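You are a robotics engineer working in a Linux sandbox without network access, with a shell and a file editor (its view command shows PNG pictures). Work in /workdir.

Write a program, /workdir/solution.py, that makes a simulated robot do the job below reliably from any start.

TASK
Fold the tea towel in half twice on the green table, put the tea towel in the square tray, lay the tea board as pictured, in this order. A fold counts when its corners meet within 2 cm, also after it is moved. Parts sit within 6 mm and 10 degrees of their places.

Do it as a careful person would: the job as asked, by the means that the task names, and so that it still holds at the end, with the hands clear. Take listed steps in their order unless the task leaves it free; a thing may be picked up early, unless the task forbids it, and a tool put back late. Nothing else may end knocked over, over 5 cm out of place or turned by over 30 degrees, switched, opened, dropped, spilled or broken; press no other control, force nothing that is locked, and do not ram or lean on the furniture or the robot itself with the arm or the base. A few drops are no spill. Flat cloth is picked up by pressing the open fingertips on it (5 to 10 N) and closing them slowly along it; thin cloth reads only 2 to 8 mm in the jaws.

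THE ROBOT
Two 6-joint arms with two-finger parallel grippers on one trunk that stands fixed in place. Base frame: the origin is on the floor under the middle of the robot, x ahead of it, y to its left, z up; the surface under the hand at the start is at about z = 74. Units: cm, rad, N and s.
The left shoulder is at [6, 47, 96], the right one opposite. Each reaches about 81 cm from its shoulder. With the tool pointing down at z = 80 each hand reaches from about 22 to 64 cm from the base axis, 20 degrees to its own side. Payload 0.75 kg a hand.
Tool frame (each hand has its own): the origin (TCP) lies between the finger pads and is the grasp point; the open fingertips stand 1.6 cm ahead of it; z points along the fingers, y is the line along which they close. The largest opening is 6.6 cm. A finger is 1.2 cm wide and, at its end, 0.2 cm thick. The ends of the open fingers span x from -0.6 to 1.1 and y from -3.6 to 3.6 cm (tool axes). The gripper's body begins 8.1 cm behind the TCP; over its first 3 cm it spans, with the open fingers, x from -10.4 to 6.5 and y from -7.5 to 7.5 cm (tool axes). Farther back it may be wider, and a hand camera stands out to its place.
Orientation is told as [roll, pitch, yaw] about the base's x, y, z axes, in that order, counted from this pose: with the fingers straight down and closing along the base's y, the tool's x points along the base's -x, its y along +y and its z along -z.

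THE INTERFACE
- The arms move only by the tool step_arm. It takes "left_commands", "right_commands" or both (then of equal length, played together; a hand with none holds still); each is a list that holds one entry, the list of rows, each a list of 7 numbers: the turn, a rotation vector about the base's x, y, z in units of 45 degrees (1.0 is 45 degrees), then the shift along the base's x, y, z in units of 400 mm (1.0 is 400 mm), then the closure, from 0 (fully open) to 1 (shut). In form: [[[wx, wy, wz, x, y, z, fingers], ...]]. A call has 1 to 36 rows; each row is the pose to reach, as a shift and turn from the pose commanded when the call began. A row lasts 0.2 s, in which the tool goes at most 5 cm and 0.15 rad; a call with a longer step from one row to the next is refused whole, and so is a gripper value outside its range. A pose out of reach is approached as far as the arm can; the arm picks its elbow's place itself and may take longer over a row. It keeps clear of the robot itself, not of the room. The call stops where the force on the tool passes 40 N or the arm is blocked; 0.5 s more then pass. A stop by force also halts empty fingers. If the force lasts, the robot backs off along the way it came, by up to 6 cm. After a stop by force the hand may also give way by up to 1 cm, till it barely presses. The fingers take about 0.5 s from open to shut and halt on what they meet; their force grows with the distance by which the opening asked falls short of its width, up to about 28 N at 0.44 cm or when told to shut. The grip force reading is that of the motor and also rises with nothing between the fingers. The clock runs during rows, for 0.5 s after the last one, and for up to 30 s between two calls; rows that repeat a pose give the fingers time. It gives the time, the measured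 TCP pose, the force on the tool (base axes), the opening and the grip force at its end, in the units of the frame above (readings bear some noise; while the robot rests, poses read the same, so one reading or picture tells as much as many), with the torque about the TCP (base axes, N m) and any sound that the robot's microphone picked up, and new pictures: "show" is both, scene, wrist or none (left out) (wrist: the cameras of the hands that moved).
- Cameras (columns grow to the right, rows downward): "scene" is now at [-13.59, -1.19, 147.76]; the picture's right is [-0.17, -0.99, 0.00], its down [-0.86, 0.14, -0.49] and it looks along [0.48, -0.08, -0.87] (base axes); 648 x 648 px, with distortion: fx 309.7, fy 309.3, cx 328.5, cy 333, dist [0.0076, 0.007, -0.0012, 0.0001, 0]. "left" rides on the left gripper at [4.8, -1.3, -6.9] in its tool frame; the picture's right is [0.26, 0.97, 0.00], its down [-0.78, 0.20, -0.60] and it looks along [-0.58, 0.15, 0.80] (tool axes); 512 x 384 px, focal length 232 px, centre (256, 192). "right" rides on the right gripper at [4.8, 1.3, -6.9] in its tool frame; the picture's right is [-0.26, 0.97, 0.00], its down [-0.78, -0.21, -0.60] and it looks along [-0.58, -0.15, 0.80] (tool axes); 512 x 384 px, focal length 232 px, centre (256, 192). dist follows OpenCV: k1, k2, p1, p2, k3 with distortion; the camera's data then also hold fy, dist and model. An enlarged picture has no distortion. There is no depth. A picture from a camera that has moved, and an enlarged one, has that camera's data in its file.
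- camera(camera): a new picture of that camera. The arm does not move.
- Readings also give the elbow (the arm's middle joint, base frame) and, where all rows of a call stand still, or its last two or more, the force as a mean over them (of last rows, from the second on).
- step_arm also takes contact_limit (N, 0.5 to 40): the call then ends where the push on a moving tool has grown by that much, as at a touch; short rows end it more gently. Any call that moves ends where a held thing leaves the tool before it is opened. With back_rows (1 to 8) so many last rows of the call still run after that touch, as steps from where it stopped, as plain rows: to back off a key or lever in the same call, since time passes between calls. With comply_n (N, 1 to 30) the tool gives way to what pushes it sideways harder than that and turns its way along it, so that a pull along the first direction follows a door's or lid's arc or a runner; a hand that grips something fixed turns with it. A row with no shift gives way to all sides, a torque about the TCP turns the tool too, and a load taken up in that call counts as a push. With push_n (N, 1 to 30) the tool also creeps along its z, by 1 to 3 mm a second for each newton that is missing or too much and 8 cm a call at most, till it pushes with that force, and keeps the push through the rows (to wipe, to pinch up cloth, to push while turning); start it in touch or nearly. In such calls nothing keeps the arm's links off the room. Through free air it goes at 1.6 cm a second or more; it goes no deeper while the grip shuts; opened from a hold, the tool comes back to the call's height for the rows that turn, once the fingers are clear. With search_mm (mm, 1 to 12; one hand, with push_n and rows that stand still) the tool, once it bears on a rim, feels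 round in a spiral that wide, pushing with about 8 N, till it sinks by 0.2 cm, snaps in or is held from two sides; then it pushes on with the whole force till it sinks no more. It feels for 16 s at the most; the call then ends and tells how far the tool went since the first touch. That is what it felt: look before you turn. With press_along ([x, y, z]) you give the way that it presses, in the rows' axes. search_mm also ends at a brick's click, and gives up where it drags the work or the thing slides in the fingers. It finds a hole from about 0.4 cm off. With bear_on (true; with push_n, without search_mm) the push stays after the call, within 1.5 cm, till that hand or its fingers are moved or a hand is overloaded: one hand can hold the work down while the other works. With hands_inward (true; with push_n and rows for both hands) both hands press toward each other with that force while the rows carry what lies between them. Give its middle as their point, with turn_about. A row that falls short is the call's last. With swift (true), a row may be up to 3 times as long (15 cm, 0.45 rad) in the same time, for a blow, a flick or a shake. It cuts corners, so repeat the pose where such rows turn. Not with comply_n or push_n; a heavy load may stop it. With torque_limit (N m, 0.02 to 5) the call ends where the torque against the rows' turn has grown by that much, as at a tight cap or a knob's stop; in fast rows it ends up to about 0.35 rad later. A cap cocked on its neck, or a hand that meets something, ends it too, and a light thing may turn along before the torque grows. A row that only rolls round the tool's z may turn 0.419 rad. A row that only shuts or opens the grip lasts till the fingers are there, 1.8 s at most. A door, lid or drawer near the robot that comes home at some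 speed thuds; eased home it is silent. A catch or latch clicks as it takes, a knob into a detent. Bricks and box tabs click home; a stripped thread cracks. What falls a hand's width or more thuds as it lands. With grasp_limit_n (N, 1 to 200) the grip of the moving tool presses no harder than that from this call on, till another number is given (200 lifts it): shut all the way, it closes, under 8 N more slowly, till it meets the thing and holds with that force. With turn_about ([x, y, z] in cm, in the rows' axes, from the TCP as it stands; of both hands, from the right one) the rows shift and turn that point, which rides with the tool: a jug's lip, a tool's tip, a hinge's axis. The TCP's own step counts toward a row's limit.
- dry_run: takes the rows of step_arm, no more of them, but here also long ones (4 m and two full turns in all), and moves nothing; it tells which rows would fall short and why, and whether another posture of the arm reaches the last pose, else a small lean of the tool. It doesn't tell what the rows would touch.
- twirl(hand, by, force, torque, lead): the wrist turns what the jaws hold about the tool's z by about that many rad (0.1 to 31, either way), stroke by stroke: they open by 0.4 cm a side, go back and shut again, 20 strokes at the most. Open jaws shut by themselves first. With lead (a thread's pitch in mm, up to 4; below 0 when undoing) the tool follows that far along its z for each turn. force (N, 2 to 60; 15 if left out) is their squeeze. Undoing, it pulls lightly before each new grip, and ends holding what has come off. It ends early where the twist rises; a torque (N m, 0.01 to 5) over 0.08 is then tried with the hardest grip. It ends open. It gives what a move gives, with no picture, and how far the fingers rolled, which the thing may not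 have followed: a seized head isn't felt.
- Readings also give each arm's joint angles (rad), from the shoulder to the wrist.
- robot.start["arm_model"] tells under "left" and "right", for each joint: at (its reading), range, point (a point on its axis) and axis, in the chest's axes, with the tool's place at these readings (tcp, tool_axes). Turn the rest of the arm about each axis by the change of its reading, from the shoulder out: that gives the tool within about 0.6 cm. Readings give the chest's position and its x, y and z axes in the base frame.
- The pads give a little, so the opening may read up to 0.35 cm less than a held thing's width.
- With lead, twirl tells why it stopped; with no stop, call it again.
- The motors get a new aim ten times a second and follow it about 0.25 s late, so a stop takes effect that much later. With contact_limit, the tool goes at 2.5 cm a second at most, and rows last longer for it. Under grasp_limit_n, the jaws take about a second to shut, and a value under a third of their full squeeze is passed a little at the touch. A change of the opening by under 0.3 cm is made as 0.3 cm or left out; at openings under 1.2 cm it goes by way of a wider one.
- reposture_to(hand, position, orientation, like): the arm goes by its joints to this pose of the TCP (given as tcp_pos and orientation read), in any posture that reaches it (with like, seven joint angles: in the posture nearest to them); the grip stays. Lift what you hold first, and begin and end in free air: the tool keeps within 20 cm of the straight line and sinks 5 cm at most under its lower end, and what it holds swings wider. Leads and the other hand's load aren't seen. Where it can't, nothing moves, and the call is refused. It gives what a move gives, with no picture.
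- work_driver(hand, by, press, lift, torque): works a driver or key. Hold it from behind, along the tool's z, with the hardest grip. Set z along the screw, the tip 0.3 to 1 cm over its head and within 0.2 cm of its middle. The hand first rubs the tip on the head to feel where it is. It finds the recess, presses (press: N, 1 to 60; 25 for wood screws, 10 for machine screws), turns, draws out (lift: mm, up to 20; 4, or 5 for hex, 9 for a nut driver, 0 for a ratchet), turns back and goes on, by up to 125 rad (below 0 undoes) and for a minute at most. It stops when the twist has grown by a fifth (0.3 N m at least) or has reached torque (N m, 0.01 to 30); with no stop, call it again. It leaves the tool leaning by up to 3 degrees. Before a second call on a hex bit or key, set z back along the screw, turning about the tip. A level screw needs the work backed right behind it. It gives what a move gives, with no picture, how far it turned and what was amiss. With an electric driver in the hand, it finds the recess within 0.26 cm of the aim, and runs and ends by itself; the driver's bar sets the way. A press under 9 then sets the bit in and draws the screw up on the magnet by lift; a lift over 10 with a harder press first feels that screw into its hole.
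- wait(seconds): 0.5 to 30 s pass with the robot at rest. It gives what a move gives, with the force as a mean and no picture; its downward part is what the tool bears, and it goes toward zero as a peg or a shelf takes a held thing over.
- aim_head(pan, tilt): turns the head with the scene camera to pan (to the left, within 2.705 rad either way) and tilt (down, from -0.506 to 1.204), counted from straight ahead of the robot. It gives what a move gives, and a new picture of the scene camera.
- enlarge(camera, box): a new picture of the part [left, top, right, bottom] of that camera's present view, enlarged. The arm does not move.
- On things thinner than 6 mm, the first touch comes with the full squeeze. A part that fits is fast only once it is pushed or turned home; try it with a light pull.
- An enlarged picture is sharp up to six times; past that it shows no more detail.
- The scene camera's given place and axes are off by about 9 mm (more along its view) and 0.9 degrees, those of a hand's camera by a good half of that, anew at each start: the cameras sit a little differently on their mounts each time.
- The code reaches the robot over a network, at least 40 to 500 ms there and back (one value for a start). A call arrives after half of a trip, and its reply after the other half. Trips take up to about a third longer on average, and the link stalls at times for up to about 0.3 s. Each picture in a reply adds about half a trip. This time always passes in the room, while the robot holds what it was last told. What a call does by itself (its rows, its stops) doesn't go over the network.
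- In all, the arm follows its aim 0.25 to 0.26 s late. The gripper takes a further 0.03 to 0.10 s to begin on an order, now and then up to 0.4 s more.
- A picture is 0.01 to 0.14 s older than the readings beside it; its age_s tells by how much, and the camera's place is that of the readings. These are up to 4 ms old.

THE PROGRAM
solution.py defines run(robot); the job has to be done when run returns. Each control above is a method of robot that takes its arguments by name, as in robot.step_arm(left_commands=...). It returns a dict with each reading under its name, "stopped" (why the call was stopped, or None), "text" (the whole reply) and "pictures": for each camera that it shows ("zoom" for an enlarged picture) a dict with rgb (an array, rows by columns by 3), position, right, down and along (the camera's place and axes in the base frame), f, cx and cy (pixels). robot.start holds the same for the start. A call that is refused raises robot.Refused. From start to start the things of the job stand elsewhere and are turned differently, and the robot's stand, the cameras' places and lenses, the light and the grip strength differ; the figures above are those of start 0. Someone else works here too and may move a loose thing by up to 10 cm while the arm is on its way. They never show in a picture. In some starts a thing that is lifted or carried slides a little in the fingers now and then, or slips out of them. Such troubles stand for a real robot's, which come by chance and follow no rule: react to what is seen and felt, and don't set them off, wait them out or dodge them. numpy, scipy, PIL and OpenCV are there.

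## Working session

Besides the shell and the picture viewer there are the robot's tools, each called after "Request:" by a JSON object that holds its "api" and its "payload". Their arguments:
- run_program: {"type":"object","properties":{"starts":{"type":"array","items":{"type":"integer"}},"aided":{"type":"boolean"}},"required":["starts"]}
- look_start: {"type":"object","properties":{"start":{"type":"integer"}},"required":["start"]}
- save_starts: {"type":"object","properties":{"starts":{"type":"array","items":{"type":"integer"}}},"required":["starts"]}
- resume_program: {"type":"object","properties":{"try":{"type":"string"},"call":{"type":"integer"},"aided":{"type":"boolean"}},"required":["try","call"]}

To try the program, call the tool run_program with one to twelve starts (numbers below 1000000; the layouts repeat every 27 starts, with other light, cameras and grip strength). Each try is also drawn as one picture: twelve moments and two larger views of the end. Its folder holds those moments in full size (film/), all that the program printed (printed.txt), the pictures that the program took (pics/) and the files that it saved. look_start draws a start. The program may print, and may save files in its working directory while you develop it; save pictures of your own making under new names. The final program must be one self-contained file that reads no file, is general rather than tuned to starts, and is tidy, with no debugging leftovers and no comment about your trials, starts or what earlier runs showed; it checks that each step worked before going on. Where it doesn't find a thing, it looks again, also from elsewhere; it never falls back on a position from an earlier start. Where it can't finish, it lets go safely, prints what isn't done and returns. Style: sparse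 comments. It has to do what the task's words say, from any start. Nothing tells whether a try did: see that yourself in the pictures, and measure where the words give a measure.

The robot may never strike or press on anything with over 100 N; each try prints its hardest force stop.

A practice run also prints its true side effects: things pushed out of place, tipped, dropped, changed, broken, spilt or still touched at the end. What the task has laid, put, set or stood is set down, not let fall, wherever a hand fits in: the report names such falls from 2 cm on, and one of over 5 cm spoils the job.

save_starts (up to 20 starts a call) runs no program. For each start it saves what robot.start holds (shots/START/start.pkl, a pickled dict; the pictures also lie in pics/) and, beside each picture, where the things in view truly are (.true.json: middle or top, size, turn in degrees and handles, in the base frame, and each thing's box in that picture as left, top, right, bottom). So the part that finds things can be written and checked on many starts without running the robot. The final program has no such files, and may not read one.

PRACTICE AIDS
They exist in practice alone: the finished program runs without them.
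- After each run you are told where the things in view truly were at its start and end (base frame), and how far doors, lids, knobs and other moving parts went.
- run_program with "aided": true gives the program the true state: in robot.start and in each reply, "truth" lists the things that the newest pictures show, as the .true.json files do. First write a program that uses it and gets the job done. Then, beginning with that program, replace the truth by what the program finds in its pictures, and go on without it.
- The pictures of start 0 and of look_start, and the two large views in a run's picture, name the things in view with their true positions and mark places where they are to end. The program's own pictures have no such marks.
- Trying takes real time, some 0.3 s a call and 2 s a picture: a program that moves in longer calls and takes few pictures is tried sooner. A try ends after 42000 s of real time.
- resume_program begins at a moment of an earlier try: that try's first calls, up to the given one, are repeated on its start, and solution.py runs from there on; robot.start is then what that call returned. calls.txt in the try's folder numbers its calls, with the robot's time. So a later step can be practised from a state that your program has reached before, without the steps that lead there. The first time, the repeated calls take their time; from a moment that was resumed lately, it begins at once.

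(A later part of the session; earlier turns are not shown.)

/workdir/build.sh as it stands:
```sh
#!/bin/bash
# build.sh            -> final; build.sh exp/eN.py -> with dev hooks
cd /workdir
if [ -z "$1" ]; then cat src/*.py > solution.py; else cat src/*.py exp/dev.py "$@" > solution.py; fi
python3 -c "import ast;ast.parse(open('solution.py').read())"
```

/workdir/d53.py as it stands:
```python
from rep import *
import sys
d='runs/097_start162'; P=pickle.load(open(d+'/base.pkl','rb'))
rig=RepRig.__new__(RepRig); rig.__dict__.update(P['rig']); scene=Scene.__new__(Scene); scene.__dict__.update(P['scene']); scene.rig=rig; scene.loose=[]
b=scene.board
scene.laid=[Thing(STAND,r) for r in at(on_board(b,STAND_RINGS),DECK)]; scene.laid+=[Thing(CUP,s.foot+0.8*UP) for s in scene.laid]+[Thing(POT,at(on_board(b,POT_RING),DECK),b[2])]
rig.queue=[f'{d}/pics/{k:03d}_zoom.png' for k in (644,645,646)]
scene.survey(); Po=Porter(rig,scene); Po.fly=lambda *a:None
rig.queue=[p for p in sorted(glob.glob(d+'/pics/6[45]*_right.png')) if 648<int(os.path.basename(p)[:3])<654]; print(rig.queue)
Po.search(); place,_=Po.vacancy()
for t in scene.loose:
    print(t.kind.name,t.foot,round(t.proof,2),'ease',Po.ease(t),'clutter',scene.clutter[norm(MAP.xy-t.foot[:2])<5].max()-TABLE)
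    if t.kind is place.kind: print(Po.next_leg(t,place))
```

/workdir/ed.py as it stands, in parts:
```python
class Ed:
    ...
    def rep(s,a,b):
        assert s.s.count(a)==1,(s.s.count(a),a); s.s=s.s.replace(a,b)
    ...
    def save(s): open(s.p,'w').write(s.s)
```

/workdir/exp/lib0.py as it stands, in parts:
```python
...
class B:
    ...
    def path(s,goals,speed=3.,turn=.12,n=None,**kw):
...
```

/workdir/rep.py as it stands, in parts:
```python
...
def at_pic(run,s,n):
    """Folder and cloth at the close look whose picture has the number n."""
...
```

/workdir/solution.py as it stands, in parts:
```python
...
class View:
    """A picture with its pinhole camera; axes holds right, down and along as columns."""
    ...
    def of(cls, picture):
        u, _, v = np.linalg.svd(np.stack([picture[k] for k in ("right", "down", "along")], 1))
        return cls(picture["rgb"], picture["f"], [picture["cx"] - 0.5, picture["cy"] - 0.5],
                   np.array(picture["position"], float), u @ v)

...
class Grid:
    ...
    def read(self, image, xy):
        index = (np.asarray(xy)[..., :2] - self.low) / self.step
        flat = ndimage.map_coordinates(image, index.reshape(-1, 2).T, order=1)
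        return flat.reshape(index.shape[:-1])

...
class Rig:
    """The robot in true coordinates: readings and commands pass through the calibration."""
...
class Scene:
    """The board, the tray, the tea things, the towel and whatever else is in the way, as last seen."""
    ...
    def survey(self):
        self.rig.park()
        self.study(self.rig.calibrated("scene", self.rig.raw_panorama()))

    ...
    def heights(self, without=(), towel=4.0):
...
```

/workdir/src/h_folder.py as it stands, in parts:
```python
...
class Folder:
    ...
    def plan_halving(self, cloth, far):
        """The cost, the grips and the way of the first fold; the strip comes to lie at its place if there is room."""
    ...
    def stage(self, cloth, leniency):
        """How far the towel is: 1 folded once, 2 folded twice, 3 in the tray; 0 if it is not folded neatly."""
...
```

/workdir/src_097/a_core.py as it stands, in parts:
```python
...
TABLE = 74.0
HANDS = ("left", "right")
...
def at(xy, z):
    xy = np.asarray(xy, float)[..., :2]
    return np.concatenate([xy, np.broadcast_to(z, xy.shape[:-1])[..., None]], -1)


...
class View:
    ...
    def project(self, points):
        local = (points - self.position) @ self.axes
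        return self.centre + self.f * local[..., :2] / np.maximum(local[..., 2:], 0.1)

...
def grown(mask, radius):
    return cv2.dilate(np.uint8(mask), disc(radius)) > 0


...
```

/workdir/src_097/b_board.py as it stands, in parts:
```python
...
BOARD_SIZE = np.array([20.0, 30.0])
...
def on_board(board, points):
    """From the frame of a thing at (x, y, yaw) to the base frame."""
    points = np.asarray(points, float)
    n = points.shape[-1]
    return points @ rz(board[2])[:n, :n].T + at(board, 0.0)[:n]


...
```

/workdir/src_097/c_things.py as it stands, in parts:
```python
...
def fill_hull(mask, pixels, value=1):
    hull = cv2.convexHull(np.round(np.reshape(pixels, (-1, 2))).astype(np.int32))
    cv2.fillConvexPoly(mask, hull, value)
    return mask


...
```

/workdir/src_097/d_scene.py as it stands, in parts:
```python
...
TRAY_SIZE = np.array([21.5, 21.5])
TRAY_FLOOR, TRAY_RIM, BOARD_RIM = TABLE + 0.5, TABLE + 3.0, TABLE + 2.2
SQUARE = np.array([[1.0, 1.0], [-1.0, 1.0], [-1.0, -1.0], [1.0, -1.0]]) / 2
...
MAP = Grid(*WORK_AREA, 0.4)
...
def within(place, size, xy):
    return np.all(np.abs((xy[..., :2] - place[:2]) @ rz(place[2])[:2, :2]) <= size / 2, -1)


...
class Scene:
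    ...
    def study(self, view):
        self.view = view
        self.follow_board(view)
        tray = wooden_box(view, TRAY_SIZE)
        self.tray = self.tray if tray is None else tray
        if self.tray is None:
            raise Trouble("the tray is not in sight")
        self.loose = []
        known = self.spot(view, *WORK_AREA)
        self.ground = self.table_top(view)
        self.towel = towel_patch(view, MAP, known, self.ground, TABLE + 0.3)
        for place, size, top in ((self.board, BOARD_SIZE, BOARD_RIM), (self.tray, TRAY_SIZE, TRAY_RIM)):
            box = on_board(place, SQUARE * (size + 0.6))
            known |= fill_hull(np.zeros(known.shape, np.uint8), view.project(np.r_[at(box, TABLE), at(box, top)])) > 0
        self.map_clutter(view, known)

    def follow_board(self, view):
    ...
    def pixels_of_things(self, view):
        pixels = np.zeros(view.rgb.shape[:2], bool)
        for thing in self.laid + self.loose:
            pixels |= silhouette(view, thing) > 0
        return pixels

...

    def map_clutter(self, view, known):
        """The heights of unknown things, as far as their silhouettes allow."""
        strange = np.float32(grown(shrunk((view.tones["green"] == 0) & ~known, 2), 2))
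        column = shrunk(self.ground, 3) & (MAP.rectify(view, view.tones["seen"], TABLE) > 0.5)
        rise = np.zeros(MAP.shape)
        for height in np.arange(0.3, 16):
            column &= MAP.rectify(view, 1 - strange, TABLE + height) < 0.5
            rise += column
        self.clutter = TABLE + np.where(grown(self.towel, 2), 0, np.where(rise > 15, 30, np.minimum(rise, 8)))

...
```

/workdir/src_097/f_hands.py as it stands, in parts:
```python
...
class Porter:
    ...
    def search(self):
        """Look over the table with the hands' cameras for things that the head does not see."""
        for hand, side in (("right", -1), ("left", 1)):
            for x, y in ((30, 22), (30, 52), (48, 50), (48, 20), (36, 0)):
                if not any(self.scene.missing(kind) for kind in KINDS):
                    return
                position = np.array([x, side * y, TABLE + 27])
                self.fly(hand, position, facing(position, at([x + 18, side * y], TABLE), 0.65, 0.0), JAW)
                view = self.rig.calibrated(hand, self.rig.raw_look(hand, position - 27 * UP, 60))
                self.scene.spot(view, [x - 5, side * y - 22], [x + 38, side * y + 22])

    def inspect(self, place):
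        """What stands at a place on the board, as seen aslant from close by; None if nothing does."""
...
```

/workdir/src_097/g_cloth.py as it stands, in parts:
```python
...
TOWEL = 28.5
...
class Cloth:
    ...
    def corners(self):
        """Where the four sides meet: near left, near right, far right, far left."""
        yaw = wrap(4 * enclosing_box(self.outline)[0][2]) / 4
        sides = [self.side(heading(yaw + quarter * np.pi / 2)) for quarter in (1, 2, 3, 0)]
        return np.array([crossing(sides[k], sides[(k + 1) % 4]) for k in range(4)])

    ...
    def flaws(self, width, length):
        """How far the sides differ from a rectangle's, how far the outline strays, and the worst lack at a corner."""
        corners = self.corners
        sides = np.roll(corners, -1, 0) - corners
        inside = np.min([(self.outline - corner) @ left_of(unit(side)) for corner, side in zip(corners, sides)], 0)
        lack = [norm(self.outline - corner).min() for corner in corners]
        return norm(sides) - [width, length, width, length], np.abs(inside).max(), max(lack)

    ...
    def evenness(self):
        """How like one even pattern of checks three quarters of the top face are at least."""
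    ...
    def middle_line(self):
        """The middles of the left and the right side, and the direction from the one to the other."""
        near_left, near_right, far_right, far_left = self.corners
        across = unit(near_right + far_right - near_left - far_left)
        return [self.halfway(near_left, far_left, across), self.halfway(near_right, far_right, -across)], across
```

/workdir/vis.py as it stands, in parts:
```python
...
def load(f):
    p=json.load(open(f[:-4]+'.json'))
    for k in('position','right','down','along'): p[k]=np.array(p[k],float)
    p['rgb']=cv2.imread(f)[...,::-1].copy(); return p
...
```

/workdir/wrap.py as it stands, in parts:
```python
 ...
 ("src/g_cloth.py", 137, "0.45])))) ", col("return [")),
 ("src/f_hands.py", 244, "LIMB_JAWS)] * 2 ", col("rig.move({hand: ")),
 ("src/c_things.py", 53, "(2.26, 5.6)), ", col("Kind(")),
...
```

View /workdir/pics/b.png

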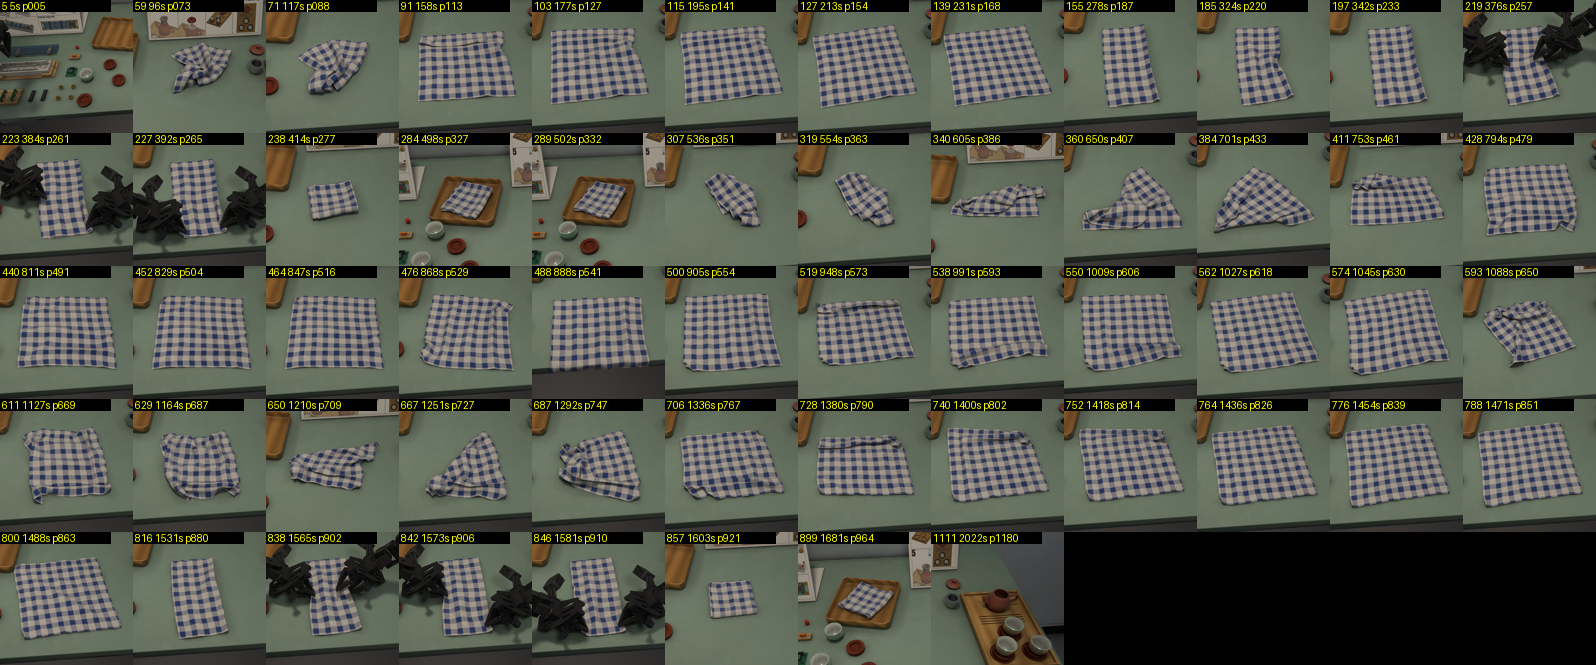

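View /workdir/pics/a.png

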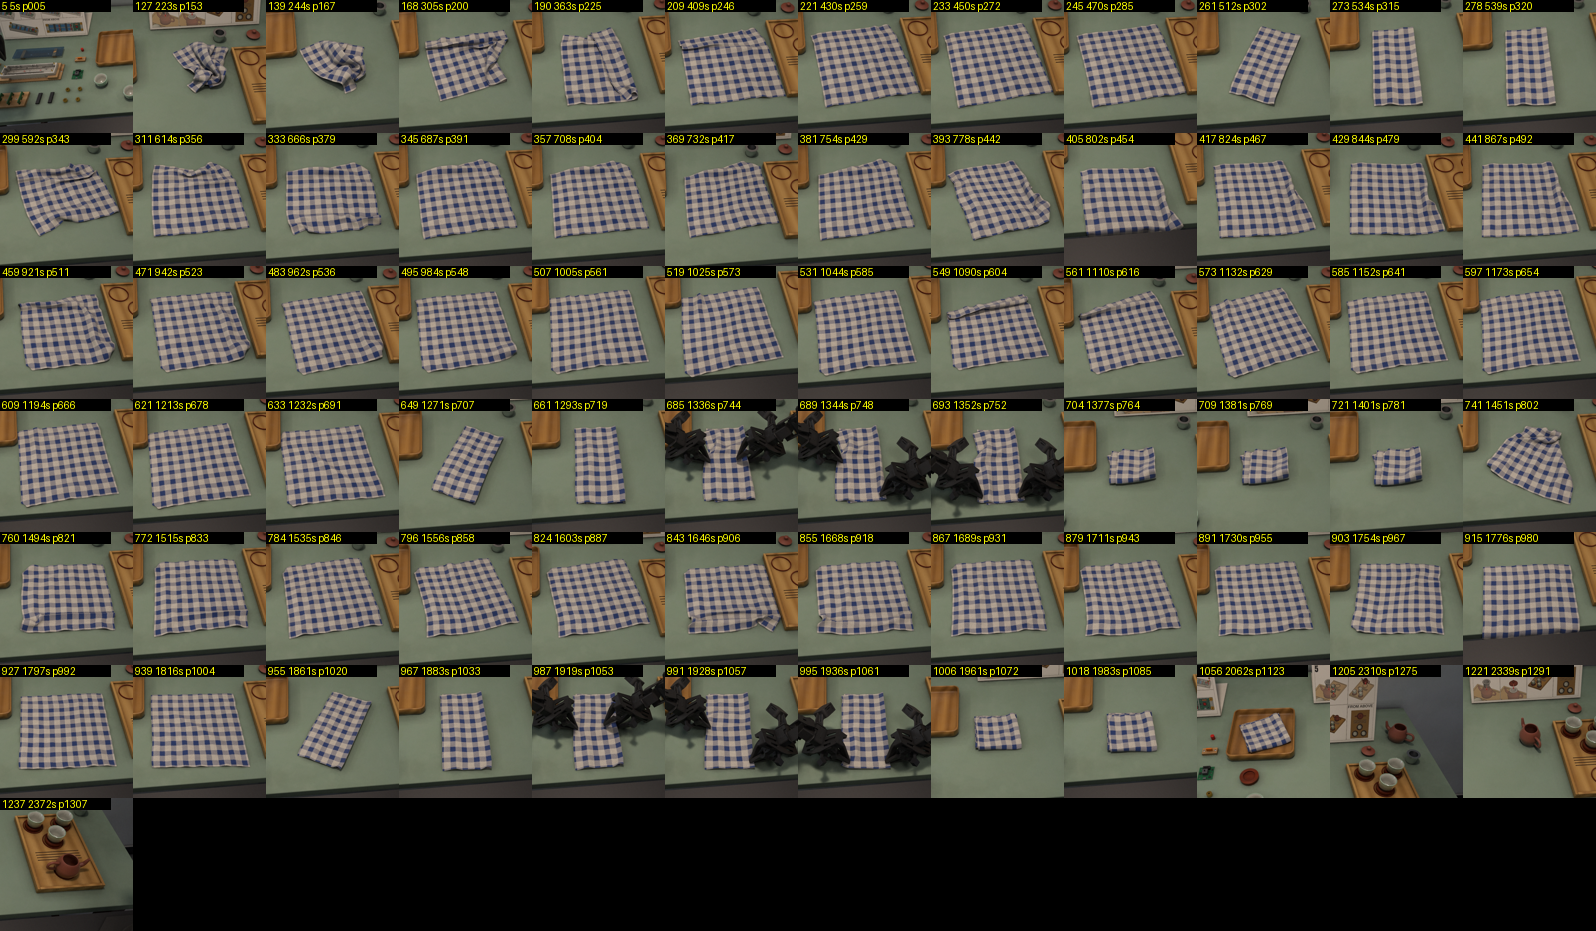

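```bash
cd /workdir; cat > /tmp/e.py <<'E'
import sys; sys.path.insert(0,'/workdir')
from ed import Ed
e=Ed('src/d_scene.py')
e.rep('''        for place, size, top in ((self.board, BOARD_SIZE, BOARD_RIM), (self.tray, TRAY_SIZE, TRAY_RIM)):
            box = on_board(place, SQUARE * (size + 0.6))
            known |= fill_hull(np.zeros(known.shape, np.uint8), view.project(np.r_[at(box, TABLE), at(box, top)])) > 0
        self.map_clutter(view, known)
''','''        self.map_clutter()
''')
e.rep('''    def map_clutter(self, view, known):
        """The heights of unknown things, as far as their silhouettes allow."""
''','''    def map_clutter(self):
        """The heights of unknown things, as far as their silhouettes allow."""
        view, known = self.view, grown(self.pixels_of_things(self.view), 3)
        for place, size, top in ((self.board, BOARD_SIZE, BOARD_RIM), (self.tray, TRAY_SIZE, TRAY_RIM)):
            box = on_board(place, SQUARE * (size + 0.6))
            known |= fill_hull(np.zeros(known.shape, np.uint8), view.project(np.r_[at(box, TABLE), at(box, top)])) > 0
''')
e.save()
e=Ed('src/f_hands.py')
e.rep('''[x + 38, side * y + 22])
''','''[x + 38, side * y + 22])
                self.scene.map_clutter()
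''')
e.save()
E
python /tmp/e.py; timeout 60 python d53.py &
cat > d55.py <<'E'
from rep import *
for s,n in ((157,327),(157,964),(159,1123)):
    F,c,v=at_pic('097',s,n); print(s,n,[np.round(x,2) for x in c.flaws(TOWEL/2,TOWEL/2)],round(c.evenness(),2),[F.stage(c,l) for l in (1,1.15,1.3)],flush=True)
F,c,v=at_pic('097',158,1308); m,a=c.middle_line(); print(c.corners.mean(0),F.place)
for d in ((0,-1.5),(0,-3),(-1,-2),(3,-2)):
    c.middle_line=lambda d=d:([x+d for x in m],a); print(d,[F.plan_halving(c,f)[0] for f in HANDS],F.free[within(at(c.corners.mean(0)+d,0.),np.array([TOWEL]*2),MAP.xy)].min(),flush=True)
E
timeout 100 python d55.py; wait
```

```text
['runs/097_start162/pics/650_right.png', 'runs/097_start162/pics/652_right.png']
lid [ 65.12 -36.48  74.  ] 0.78 ease 0.46615460869972325 clutter 0.0
infuser [ 61.52 -51.12  74.  ] 0.94 ease 0.052944920245865286 clutter 0.0
(Thing(kind=Kind(name='infuser', count=1, outline=((1.75, 0), (2.4, 3.55)), rims=((2.4, 3.55), (1.54, 3.55)), face='steel', usual=Hold(height=3.45, depth=0.8, width=4.8), sink=3.35, play=0.75), foot=array([ 53.11, -37.32,  77.8 ]), yaw=0.0, proof=0.0, tilt=0.0), Plan(cost=np.float64(0.05716520882612684), hand='right', lean=np.float64(0.0), taking=np.float64(0.0), setting=np.float64(0.17453292519943295)))
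157 327 [array([-0.03,  3.02, -1.  ,  1.32]), np.float64(0.81), np.float64(1.06)] 0.61 [0, 0, 0]
157 964 [array([-0.74, -0.58,  0.63,  0.17]), np.float64(1.15), np.float64(0.64)] 0.77 [np.int64(3), np.int64(3), np.int64(3)]
159 1123 [array([ 0.07,  0.92,  0.25, -0.82]), np.float64(0.92), np.float64(0.98)] 0.8 [np.int64(3), np.int64(3), np.int64(3)]
[ 39.94 -20.21] [ 43.6 -20.8]
(0, -1.5) [inf, np.float64(26.610235213875153)] 0.4
(0, -3) [inf, inf] 0.0
(-1, -2) [inf, np.float64(25.517993951923962)] 0.4
(3, -2) [inf, inf] 0.8
```

```bash
cd /workdir; ./build.sh; python names.py solution.py; awk 'length>132' solution.py; diff <(cat src_097/*.py) solution.py; cat > d56.py <<'E'
import sys,glob,pickle,json,os,numpy as np,cv2,types
def module(path,name):
    m=types.ModuleType(name); sys.modules[name]=m; exec(open(path).read(),m.__dict__); return m
old,new=module('runs/097_start165/solution.py','old'),module('solution.py','new')
def maps(M,s,n):
    d=f'runs/097_start{s}'; P=pickle.load(open(d+'/base.pkl','rb')); q=[f'{d}/pics/{k:03d}_zoom.png' for k in range(n-3,n)]
    def raw(*a):
        p=q.pop(0); j=json.load(open(p[:-4]+'.json')); j['rgb']=cv2.imread(p)[...,::-1].copy(); return M.View.of(j)
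    rig=M.Rig.__new__(M.Rig); rig.__dict__.update(P['rig']); rig.raw_look=raw; rig.park=lambda *a:None
    sc=M.Scene.__new__(M.Scene); sc.__dict__.update(P['scene']); sc.rig,sc.loose,sc.laid=rig,[],[]; sc.survey(); return sc.heights()
for s,n in ((157,73),(157,187),(157,964),(158,111),(158,1308),(159,153),(159,1072),(162,647)):
    print(s,n,'cells that differ',int((maps(old,s,n)!=maps(new,s,n)).sum()),flush=True)
E
timeout 200 python d56.py; python -c "import solution; print(solution.run)"; cp -r src src_final
```

```text
unused defs ['run']
unused globals ['run']
unknown attrs []
914,917c914
<         for place, size, top in ((self.board, BOARD_SIZE, BOARD_RIM), (self.tray, TRAY_SIZE, TRAY_RIM)):
<             box = on_board(place, SQUARE * (size + 0.6))
<             known |= fill_hull(np.zeros(known.shape, np.uint8), view.project(np.r_[at(box, TABLE), at(box, top)])) > 0
<         self.map_clutter(view, known)
---
>         self.map_clutter()
974c971
<     def map_clutter(self, view, known):
---
>     def map_clutter(self):
975a973,976
>         view, known = self.view, grown(self.pixels_of_things(self.view), 3)
>         for place, size, top in ((self.board, BOARD_SIZE, BOARD_RIM), (self.tray, TRAY_SIZE, TRAY_RIM)):
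>             box = on_board(place, SQUARE * (size + 0.6))
>             known |= fill_hull(np.zeros(known.shape, np.uint8), view.project(np.r_[at(box, TABLE), at(box, top)])) > 0
1493a1495
>                 self.scene.map_clutter()
157 73 cells that differ 0
157 187 cells that differ 0
157 964 cells that differ 0
158 111 cells that differ 0
158 1308 cells that differ 0
159 153 cells that differ 0
159 1072 cells that differ 0
162 647 cells that differ 0
<function run at 0x7f462b98bb00>
```

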